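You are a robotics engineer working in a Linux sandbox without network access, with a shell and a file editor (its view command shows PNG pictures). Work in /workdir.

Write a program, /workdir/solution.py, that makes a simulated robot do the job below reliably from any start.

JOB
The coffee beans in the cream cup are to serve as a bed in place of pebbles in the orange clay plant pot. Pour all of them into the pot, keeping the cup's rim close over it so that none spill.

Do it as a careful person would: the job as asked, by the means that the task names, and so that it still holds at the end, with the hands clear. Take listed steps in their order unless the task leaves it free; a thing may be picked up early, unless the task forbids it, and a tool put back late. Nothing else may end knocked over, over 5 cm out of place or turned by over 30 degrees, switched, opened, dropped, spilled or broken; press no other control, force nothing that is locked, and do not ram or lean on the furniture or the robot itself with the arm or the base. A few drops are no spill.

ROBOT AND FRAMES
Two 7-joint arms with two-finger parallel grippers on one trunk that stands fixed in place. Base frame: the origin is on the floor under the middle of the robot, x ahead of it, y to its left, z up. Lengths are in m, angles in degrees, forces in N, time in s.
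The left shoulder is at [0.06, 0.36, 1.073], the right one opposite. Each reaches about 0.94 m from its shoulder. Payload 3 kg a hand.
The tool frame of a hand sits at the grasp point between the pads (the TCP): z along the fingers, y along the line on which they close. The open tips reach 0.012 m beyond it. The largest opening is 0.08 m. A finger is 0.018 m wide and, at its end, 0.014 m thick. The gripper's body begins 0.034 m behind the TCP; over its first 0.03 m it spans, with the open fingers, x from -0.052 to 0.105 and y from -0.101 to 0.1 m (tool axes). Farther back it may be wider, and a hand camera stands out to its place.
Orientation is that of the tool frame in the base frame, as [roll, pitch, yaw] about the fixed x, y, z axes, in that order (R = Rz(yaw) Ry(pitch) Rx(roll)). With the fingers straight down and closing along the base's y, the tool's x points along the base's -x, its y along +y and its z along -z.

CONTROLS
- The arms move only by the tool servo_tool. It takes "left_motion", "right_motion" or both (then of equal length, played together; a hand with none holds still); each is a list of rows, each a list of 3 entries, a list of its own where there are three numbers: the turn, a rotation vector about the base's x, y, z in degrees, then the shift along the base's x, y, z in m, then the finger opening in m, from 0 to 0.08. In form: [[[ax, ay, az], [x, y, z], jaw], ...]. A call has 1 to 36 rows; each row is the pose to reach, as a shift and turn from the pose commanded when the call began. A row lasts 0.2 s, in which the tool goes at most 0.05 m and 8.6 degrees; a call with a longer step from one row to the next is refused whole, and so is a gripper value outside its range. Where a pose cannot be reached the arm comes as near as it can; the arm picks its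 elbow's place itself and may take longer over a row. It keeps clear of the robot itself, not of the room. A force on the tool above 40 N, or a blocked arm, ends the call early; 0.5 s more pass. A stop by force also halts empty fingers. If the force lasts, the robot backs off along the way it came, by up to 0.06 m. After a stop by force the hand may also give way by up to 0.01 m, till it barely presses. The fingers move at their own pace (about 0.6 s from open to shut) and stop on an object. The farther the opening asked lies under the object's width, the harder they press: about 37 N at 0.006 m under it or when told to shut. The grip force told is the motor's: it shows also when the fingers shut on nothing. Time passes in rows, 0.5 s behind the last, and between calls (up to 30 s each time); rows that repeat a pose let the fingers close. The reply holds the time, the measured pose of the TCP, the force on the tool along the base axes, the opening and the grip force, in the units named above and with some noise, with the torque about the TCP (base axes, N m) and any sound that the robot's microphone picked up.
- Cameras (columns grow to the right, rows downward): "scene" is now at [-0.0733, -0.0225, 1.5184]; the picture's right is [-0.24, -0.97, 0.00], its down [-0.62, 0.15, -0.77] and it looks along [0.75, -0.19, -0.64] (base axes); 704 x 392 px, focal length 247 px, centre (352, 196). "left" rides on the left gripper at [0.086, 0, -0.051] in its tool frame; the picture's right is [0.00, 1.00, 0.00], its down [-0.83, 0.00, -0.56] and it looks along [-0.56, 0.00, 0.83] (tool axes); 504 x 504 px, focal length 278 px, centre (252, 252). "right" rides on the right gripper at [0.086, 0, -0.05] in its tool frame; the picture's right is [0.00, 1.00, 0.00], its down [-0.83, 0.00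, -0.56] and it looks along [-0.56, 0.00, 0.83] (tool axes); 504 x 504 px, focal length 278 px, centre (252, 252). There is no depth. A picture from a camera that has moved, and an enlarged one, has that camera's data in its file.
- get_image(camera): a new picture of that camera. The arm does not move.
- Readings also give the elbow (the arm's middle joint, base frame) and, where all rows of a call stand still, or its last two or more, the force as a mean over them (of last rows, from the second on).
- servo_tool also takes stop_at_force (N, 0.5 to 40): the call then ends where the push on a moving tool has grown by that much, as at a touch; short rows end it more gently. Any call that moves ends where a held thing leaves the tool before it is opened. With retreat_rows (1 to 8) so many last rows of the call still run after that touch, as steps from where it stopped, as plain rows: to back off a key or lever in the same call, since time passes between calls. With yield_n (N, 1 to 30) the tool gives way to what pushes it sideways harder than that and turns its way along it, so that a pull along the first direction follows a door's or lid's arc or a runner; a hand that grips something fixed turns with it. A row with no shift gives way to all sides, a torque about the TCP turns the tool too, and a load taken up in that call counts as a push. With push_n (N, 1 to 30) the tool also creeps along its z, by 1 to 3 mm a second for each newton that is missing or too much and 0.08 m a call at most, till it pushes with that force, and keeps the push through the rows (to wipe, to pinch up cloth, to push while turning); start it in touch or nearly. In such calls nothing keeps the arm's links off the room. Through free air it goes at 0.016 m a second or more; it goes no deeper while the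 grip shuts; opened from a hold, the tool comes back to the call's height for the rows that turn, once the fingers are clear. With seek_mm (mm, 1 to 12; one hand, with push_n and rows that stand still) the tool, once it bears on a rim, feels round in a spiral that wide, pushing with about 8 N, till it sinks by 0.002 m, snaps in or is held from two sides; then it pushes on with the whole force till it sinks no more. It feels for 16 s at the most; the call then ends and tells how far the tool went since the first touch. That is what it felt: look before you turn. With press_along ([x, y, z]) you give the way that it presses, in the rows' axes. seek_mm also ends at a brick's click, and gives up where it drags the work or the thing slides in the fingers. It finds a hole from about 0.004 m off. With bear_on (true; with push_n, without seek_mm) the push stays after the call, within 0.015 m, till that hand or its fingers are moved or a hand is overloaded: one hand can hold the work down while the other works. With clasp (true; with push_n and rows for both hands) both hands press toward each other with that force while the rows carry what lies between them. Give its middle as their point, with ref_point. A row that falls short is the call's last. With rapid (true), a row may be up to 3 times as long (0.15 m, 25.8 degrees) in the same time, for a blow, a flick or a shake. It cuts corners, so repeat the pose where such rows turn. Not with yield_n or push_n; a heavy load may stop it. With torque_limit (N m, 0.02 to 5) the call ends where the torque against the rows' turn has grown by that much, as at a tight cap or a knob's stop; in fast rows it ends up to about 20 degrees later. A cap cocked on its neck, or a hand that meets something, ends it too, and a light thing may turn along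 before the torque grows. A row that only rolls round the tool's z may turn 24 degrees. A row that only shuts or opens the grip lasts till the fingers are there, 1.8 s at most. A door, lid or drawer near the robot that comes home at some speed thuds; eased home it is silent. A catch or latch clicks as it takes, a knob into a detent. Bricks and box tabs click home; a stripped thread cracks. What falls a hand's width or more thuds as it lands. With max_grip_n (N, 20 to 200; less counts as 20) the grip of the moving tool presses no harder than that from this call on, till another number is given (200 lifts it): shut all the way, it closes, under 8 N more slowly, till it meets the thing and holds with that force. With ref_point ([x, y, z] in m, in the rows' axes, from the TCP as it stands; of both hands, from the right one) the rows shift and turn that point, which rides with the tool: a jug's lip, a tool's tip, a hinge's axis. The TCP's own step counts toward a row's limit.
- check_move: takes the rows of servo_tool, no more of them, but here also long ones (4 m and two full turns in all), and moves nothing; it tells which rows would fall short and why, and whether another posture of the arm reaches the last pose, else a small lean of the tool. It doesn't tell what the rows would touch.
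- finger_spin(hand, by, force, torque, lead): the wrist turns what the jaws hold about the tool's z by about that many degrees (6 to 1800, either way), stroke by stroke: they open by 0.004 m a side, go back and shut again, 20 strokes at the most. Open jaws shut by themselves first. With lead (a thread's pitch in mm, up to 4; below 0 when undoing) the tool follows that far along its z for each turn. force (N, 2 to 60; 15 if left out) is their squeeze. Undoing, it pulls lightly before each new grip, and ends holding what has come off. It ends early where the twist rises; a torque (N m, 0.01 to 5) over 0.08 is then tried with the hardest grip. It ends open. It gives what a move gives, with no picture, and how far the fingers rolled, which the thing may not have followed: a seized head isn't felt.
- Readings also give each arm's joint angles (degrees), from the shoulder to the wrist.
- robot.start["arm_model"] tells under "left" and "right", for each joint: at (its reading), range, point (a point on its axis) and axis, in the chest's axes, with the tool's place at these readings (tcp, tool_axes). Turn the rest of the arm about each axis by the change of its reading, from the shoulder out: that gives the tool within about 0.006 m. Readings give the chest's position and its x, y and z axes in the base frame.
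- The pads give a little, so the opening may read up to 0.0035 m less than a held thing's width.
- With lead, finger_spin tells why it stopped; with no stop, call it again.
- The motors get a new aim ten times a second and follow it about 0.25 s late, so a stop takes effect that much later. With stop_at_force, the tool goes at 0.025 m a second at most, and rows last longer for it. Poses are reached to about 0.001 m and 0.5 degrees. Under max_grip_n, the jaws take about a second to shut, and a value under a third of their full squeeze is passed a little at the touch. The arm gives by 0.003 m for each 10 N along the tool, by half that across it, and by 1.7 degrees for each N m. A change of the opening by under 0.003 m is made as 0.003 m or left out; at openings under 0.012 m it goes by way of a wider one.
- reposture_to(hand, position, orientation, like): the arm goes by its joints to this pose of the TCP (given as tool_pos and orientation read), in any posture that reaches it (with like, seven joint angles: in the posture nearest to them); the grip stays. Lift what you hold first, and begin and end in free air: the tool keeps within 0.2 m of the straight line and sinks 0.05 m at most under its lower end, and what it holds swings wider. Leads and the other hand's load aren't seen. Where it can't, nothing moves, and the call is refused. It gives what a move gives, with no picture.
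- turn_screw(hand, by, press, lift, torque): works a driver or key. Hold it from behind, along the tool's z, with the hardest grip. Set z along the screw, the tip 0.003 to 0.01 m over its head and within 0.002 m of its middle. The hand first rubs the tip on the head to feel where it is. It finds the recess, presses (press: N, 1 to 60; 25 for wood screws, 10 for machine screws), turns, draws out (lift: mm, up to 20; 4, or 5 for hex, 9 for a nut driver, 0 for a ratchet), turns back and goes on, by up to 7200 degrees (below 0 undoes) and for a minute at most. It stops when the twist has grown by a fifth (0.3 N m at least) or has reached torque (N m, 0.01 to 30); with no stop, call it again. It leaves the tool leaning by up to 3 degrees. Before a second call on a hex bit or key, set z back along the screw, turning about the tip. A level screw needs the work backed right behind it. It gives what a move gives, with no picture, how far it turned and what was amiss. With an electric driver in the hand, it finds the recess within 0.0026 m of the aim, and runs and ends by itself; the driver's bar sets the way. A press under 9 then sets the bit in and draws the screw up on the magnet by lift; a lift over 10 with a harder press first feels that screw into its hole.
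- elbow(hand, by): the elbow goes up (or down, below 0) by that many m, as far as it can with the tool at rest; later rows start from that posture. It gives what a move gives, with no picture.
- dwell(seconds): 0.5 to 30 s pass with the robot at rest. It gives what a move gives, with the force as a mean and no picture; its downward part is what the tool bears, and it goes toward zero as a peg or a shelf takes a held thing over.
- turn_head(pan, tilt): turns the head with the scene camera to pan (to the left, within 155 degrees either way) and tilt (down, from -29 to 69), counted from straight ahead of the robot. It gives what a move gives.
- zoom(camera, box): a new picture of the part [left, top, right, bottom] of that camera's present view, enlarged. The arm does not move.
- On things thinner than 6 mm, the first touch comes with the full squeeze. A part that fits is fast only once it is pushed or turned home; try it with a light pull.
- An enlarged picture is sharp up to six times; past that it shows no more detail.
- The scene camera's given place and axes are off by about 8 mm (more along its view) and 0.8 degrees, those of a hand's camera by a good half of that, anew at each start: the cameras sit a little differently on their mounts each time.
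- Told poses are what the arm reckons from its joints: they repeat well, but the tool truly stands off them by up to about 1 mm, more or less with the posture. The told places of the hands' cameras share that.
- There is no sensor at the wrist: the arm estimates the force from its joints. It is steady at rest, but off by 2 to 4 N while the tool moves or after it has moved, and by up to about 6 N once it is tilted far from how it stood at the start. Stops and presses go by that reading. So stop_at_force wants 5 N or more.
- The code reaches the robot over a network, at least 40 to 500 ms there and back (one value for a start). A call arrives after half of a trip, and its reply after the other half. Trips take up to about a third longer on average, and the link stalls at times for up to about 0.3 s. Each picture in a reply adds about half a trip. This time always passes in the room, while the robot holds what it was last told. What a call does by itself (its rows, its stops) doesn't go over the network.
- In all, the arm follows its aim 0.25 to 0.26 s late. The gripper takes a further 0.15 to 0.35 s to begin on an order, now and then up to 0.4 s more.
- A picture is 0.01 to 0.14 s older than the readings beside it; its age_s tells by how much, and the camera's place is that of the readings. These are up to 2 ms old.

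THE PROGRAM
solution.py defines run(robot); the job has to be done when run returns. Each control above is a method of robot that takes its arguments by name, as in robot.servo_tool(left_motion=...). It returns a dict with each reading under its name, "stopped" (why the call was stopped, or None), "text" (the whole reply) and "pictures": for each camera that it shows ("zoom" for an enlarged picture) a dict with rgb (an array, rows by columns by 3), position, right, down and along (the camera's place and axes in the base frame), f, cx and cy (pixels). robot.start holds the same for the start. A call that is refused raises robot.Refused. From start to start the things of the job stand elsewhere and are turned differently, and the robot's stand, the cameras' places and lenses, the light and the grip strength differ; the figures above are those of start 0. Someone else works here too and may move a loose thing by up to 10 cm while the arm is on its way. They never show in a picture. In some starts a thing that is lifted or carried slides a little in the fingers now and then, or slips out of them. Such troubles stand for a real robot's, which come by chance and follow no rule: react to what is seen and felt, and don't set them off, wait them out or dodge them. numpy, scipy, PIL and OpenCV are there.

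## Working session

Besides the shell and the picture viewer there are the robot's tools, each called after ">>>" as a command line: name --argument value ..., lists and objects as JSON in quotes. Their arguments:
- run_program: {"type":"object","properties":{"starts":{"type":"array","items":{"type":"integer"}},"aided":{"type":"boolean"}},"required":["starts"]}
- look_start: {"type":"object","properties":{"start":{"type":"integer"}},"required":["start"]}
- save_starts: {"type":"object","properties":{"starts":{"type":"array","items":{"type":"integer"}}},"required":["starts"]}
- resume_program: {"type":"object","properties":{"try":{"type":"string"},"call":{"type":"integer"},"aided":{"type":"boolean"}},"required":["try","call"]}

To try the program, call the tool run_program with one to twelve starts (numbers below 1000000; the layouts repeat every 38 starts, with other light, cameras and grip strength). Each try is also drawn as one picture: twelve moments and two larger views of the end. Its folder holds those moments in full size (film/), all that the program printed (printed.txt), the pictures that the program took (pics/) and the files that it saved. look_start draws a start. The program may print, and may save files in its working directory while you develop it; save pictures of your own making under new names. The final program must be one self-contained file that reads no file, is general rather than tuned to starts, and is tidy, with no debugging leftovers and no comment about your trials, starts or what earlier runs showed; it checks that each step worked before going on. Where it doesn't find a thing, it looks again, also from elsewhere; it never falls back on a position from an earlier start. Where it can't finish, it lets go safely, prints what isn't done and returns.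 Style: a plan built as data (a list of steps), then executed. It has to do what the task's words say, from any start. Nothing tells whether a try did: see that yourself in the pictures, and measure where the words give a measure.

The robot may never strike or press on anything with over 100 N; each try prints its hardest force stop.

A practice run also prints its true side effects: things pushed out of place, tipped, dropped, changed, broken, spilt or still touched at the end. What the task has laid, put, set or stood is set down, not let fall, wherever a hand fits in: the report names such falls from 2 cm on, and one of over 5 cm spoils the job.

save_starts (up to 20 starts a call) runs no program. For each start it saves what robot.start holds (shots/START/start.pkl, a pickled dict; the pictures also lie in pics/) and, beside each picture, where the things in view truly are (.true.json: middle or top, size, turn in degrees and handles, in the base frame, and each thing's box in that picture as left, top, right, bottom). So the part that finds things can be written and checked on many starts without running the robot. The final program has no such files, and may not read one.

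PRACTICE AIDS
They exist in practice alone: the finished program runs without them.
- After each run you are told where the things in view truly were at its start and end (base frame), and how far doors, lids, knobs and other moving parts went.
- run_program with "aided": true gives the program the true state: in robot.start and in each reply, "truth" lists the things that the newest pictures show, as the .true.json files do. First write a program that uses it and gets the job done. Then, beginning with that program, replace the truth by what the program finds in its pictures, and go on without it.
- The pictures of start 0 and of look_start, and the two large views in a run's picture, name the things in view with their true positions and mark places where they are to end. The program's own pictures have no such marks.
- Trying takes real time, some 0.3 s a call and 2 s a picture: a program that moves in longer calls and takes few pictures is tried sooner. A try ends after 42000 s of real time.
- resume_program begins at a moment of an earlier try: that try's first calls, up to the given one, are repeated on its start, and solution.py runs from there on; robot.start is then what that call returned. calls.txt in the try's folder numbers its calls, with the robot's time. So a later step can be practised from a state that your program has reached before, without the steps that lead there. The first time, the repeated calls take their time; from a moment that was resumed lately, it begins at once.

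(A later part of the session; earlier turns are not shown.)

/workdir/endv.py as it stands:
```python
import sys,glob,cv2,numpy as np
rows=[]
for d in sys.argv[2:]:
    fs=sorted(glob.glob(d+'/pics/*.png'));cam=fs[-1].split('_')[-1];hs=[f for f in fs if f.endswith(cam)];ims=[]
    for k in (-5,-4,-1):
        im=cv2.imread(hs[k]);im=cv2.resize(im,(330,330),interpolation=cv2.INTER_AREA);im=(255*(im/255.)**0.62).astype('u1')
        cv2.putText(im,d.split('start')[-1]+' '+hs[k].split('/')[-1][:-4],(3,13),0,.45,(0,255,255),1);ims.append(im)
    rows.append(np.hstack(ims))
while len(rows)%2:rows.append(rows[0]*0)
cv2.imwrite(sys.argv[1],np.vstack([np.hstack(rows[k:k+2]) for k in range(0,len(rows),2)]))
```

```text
truly, at the end (base frame, m): coffee bean cup middle [0.579, -0.152, 1.0], turned -126.0 degrees; clay pot middle [0.523, 0.188, 1.004], turned 170.0 degrees; red wire nuts drawer middle [0.718, 0.278, 1.428], slid to 0.0 (shut 0.0, open 0.11); lock nuts drawer middle [0.718, 0.278, 1.486], slid to 0.0 (shut 0.0, open 0.11); lags drawer middle [0.718, 0.278, 1.37], slid to 0.0 (shut 0.0, open 0.11); spacers drawer middle [0.718, 0.278, 1.312], slid to 0.0 (shut 0.0, open 0.11); white anchors drawer middle [0.718, 0.194, 1.428], slid to 0.0 (shut 0.0, open 0.11); shims drawer middle [0.718, 0.194, 1.486], slid to 0.0 (shut 0.0, open 0.11); brads drawer middle [0.718, 0.194, 1.37], slid to 0.0 (shut 0.0, open 0.11); green anchors drawer middle [0.718, 0.278, 1.254], slid to 0.0 (shut 0.0, open 0.11); o-rings drawer middle [0.718, 0.194, 1.312], slid to 0.0 (shut 0.0, open 0.11); washers drawer middle [0.718, -0.142, 1.428], slid to 0.0 (shut 0.0, open 0.11); hooks drawer middle [0.718, -0.142, 1.486], slid to 0.0 (shut 0.0, open 0.11); springs drawer middle [0.718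, -0.142, 1.37], slid to 0.0 (shut 0.0, open 0.11)
truly, parts that move: o-rings drawer slides from 0 (shut) to 110 (open) mm: 0 at the start, 0 to 0 on the way, 0 at the end; yellow wire nuts drawer slides from 0 (shut) to 110 (open) mm: 0 at the start, 0 to 0 on the way, 0 at the end; cotters drawer slides from 0 (shut) to 110 (open) mm: 0 at the start, 0 to 0 on the way, 0 at the end; grommets drawer slides from 0 (shut) to 110 (open) mm: -0 at the start, -0 to -0 on the way, -0 at the end; spacers drawer slides from 0 (shut) to 110 (open) mm: 0 at the start, 0 to 0 on the way, 0 at the end; clips drawer slides from 0 (shut) to 110 (open) mm: 0 at the start, 0 to 0 on the way, 0 at the end; green anchors drawer slides from 0 (shut) to 110 (open) mm: 0 at the start, 0 to 0 on the way, 0 at the end; wing nuts drawer slides from 0 (shut) to 110 (open) mm: 0 at the start, 0 to 0 on the way, 0 at the end
Done: the cup is emptied into the pot and stands in its place.

start 222: the program ran to its end; ended at 91 s after 50 calls; force stops 0; side effects: none; picture: runs/014_start222/film.png
truly, at the start (base frame, m): coffee bean cup middle [0.638, -0.099, 1.0], turned -30.0 degrees; clay pot middle [0.553, 0.11, 1.004], turned -83.0 degrees; lags drawer middle [0.594, 0.422, 1.37], slid to 0.0 (shut 0.0, open 0.11); brads drawer middle [0.654, 0.363, 1.37], slid to 0.0 (shut 0.0, open 0.11); spacers drawer middle [0.594, 0.422, 1.312], slid to 0.0 (shut 0.0, open 0.11); o-rings drawer middle [0.654, 0.363, 1.312], slid to 0.0 (shut 0.0, open 0.11); wall anchor middle [0.591, 0.417, 1.247], turned -46.0 degrees; green anchors drawer middle [0.594, 0.422, 1.254], slid to 0.0 (shut 0.0, open 0.11); grommets drawer middle [0.654, 0.363, 1.254], slid to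 -0.0 (shut 0.0, open 0.11); cotters drawer middle [0.713, 0.303, 1.37], slid to 0.0 (shut 0.0, open 0.11); yellow wire nuts drawer middle [0.713, 0.303, 1.312], slid to 0.0 (shut 0.0, open 0.11); grommet middle [0.662, 0.368, 1.245], turned -49.0 degrees; wood plug middle [0.577, 0.413, 1.189], turned -43.0 degrees; blue anchors drawer middle [0.713, 0.303, 1.486], slid to 0.0 (shut 0.0, open 0.11); plugs drawer middle [0.594, 0.422, 1.196], slid to 0.0 (shut 0.0, open 0.11); clips drawer middle [0.713, 0.303, 1.254], slid to 0.0 (shut 0.0, open 0.11)
truly, at the end (base frame, m): coffee bean cup middle [0.645, -0.106, 1.0], turned -27.0 degrees; clay pot middle [0.553, 0.11, 1.004], turned -83.0 degrees; red wire nuts drawer middle [0.594, 0.422, 1.428], slid to 0.0 (shut 0.0, open 0.11); lock nuts drawer middle [0.594, 0.422, 1.486], slid to 0.0 (shut 0.0, open 0.11); lags drawer middle [0.594, 0.422, 1.37], slid to 0.0 (shut 0.0, open 0.11); spacers drawer middle [0.594, 0.422, 1.312], slid to 0.0 (shut 0.0, open 0.11); white anchors drawer middle [0.654, 0.363, 1.428], slid to 0.0 (shut 0.0, open 0.11); green anchors drawer middle [0.594, 0.422, 1.254], slid to 0.0 (shut 0.0, open 0.11); shims drawer middle [0.654, 0.363, 1.486], slid to 0.0 (shut 0.0, open 0.11); brads drawer middle [0.654, 0.363, 1.37], slid to 0.0 (shut 0.0, open 0.11); o-rings drawer middle [0.654, 0.363, 1.312], slid to 0.0 (shut 0.0, open 0.11); plugs drawer middle [0.594, 0.422, 1.196], slid to 0.0 (shut 0.0, open 0.11); grommets drawer middle [0.654, 0.363, 1.254], slid to -0.0 (shut 0.0, open 0.11); first aid cabinet door middle [0.218, 0.712, 1.48], turned to 0.0 degrees (shut 0.0, open 105.0); eyes drawer middle [0.713, 0.303, 1.428], slid to 0.0 (shut 0.0, open 0.11); blue anchors drawer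 middle [0.713, 0.303, 1.486], slid to 0.0 (shut 0.0, open 0.11)
truly, parts that move: lags drawer slides from 0 (shut) to 110 (open) mm: 0 at the start, 0 to 0 on the way, 0 at the end; brads drawer slides from 0 (shut) to 110 (open) mm: 0 at the start, 0 to 0 on the way, 0 at the end; spacers drawer slides from 0 (shut) to 110 (open) mm: 0 at the start, 0 to 0 on the way, 0 at the end; o-rings drawer slides from 0 (shut) to 110 (open) mm: 0 at the start, 0 to 0 on the way, 0 at the end; green anchors drawer slides from 0 (shut) to 110 (open) mm: 0 at the start, 0 to 0 on the way, 0 at the end; grommets drawer slides from 0 (shut) to 110 (open) mm: -0 at the start, -0 to -0 on the way, -0 at the end; cotters drawer slides from 0 (shut) to 110 (open) mm: 0 at the start, 0 to 0 on the way, 0 at the end; yellow wire nuts drawer slides from 0 (shut) to 110 (open) mm: 0 at the start, 0 to 0 on the way, 0 at the end
Done: the cup is emptied into the pot and stands in its place.

start 223: the program ran to its end; ended at 198 s after 90 calls; force stops 0; side effects: none; picture: runs/014_start223/film.png
truly, at the start (base frame, m): coffee bean cup middle [0.834, 0.122, 1.0], turned -103.0 degrees; clay pot middle [0.541, 0.129, 1.004], turned -133.0 degrees; lags drawer middle [0.665, 0.492, 1.37], slid to 0.0 (shut 0.0, open 0.11); spacers drawer middle [0.665, 0.492, 1.312], slid to 0.0 (shut 0.0, open 0.11); brads drawer middle [0.724, 0.433, 1.37], slid to 0.0 (shut 0.0, open 0.11); green anchors drawer middle [0.665, 0.492, 1.254], slid to 0.0 (shut 0.0, open 0.11); o-rings drawer middle [0.724, 0.433, 1.312], slid to 0.0 (shut 0.0, open 0.11); grommets drawer middle [0.724, 0.433, 1.254], slid to -0.0 (shut 0.0, open 0.11); plugs drawer middle [0.665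, 0.492, 1.196], slid to 0.0 (shut 0.0, open 0.11); eyes drawer middle [0.784, 0.374, 1.428], slid to 0.0 (shut 0.0, open 0.11); cotters drawer middle [0.784, 0.374, 1.37], slid to 0.0 (shut 0.0, open 0.11); grommet middle [0.733, 0.438, 1.245], turned -49.0 degrees; blue anchors drawer middle [0.784, 0.374, 1.486], slid to 0.0 (shut 0.0, open 0.11); yellow wire nuts drawer middle [0.784, 0.374, 1.312], slid to 0.0 (shut 0.0, open 0.11); wing nuts drawer middle [0.724, 0.433, 1.196], slid to 0.0 (shut 0.0, open 0.11); clips drawer middle [0.784, 0.374, 1.254], slid to 0.0 (shut 0.0, open 0.11)
truly, at the end (base frame, m): coffee bean cup middle [0.838, 0.125, 1.0], turned -93.0 degrees; clay pot middle [0.541, 0.129, 1.004], turned -133.0 degrees; red wire nuts drawer middle [0.665, 0.492, 1.428], slid to 0.0 (shut 0.0, open 0.11); lock nuts drawer middle [0.665, 0.492, 1.486], slid to 0.0 (shut 0.0, open 0.11); lags drawer middle [0.665, 0.492, 1.37], slid to 0.0 (shut 0.0, open 0.11); spacers drawer middle [0.665, 0.492, 1.312], slid to 0.0 (shut 0.0, open 0.11); white anchors drawer middle [0.724, 0.433, 1.428], slid to 0.0 (shut 0.0, open 0.11); wall anchor middle [0.662, 0.488, 1.247], turned -46.0 degrees; green anchors drawer middle [0.665, 0.492, 1.254], slid to 0.0 (shut 0.0, open 0.11); shims drawer middle [0.724, 0.433, 1.486], slid to 0.0 (shut 0.0, open 0.11); brads drawer middle [0.724, 0.433, 1.37], slid to 0.0 (shut 0.0, open 0.11); o-rings drawer middle [0.724, 0.433, 1.312], slid to 0.0 (shut 0.0, open 0.11); plugs drawer middle [0.665, 0.492, 1.196], slid to 0.0 (shut 0.0, open 0.11); first aid cabinet door middle [0.289, 0.783, 1.48], turned to 0.0 degrees (shut 0.0, open 105.0); grommets drawer middle [0.724, 0.433, 1.254], slid to -0.0 (shut 0.0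, open 0.11); eyes drawer middle [0.784, 0.374, 1.428], slid to 0.0 (shut 0.0, open 0.11)
truly, parts that move: lags drawer slides from 0 (shut) to 110 (open) mm: 0 at the start, 0 to 0 on the way, 0 at the end; spacers drawer slides from 0 (shut) to 110 (open) mm: 0 at the start, 0 to 0 on the way, 0 at the end; brads drawer slides from 0 (shut) to 110 (open) mm: 0 at the start, 0 to 0 on the way, 0 at the end; green anchors drawer slides from 0 (shut) to 110 (open) mm: 0 at the start, 0 to 0 on the way, 0 at the end; o-rings drawer slides from 0 (shut) to 110 (open) mm: 0 at the start, 0 to 0 on the way, 0 at the end; grommets drawer slides from 0 (shut) to 110 (open) mm: -0 at the start, -0 to -0 on the way, -0 at the end; plugs drawer slides from 0 (shut) to 110 (open) mm: 0 at the start, 0 to 0 on the way, 0 at the end; eyes drawer slides from 0 (shut) to 110 (open) mm: 0 at the start, 0 to 0 on the way, 0 at the end
Could not bring its rim over the pot: the cup has slid in the fingers.
Done: the cup is emptied into the pot and stands in its place.
```

```bash
cd /workdir && md5sum solution.py && python endv.py v/a.png runs/014_start21[2-7]; python endv.py v/b.png runs/014_start21[89] runs/014_start22*; ls runs | tail -15
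```

```text
218e94d12a8e44ed3c0d7eef0f1a0371  solution.py
013_start209
013_start210
013_start211
014_start212
014_start213
014_start214
014_start215
014_start216
014_start217
014_start218
014_start219
014_start220
014_start221
014_start222
014_start223
```

View /workdir/v/a.png

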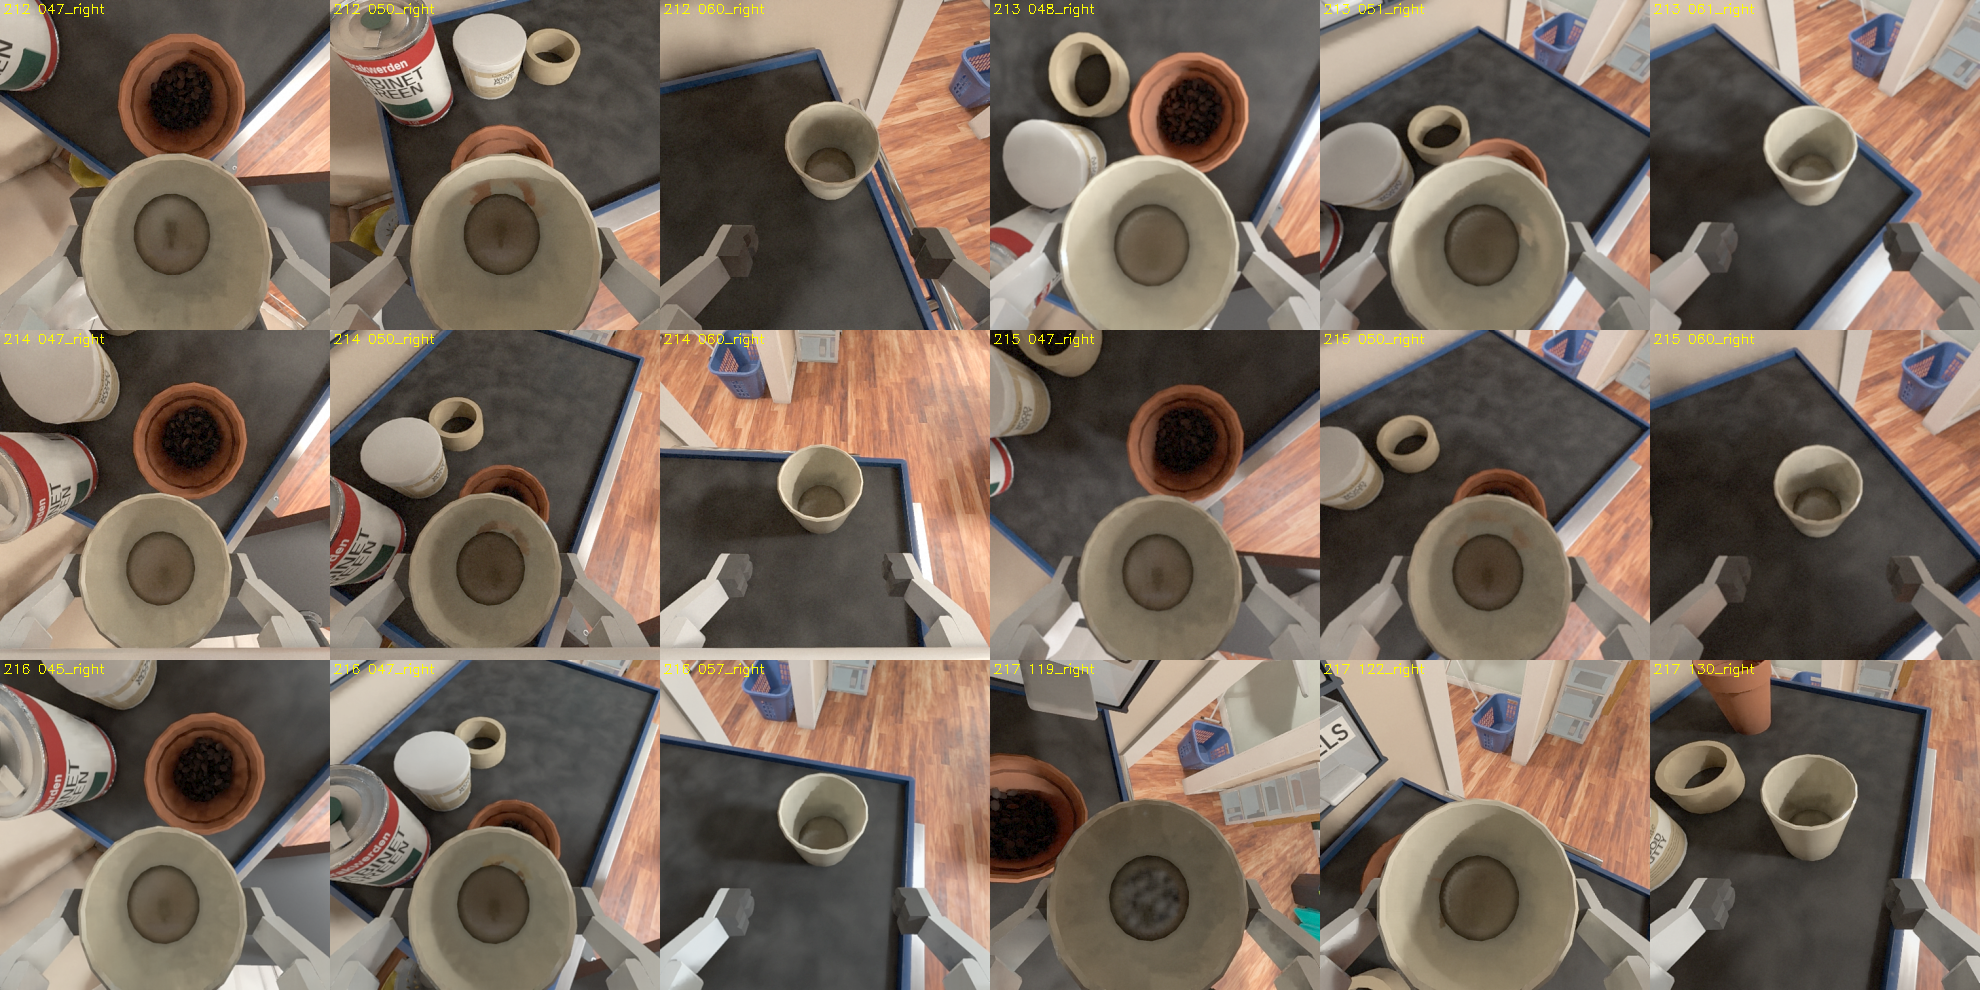

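View /workdir/v/b.png

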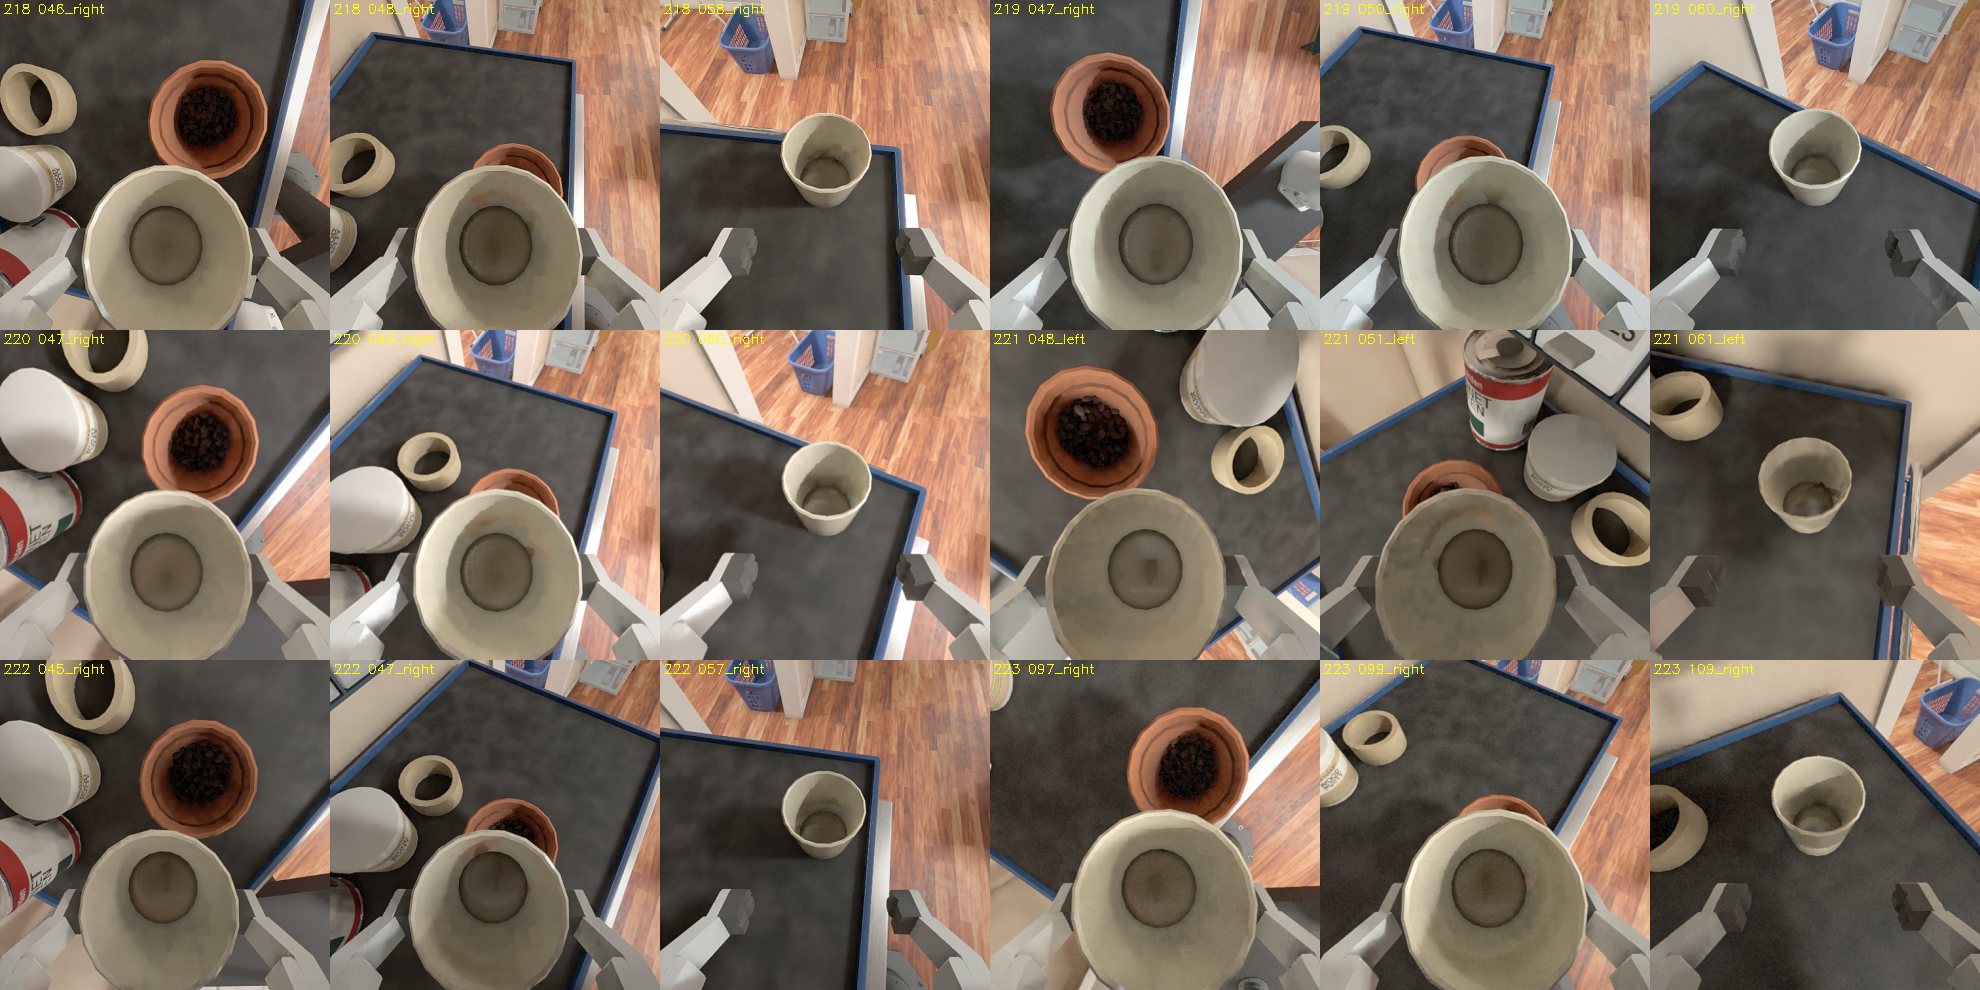

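```bash
cd /workdir && cat runs/014_start217/printed.txt | head -60; ls runs/014_start217 runs/014_start217/film; ls runs/014_start217/pics | grep png | tr '\n' ' '
```

```text
Could not lift the cup: stopped in row 6 (left hand): the held thing left the tool; the commanded pose is now the measured one.
Could not lift the cup: stopped in row 4 (right hand): the held thing left the tool; the commanded pose is now the measured one.
The cup fell with beans in it; some may lie on the chest.
Done: the cup is emptied into the pot and stands in its place.
runs/014_start217:
calls.txt
film
film.png
pics
printed.txt
solution.py

runs/014_start217/film:
00_0s.png
01_42s.png
02_55s.png
03_67s.png
04_78s.png
05_118s.png
06_142s.png
07_185s.png
08_209s.png
09_238s.png
10_273s.png
11_295s.png
000_left.png 000_right.png 000_scene.png 004_left.png 005_right.png 007_zoom.png 008_left.png 009_right.png 014_left.png 018_zoom.png 019_left.png 020_right.png 021_left.png 024_left.png 027_left.png 030_left.png 041_zoom.png 042_left.png 043_right.png 047_right.png 050_zoom.png 051_left.png 052_right.png 054_right.png 056_right.png 060_right.png 062_right.png 070_zoom.png 071_left.png 073_right.png 077_right.png 080_zoom.png 081_left.png 082_right.png 083_right.png 085_right.png 089_right.png 091_right.png 094_right.png 097_right.png 099_right.png 101_right.png 108_right.png 110_right.png 113_right.png 119_right.png 122_right.png 124_right.png 126_right.png 130_right.png 
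```

```bash
cd /workdir && python - <<'E'
from PIL import Image, ImageDraw
import numpy as np
d='runs/014_start217/pics/'
names=['009_right','008_left','042_left','047_right','052_right','073_right','077_right','082_right','119_right','124_right','126_right','130_right']
W=Image.new('RGB',(504*4,504*3))
for i,n in enumerate(names):
    im=Image.open(d+n+'.png').convert('RGB').resize((504,504))
    a=(np.asarray(im)/255.)**0.65
    im=Image.fromarray((a*255).astype('uint8'))
    ImageDraw.Draw(im).text((4,4),n,fill=(255,255,0))
    W.paste(im,(504*(i%4),504*(i//4)))
W.save('v/c.png')
E
```

```text
(no output)
```

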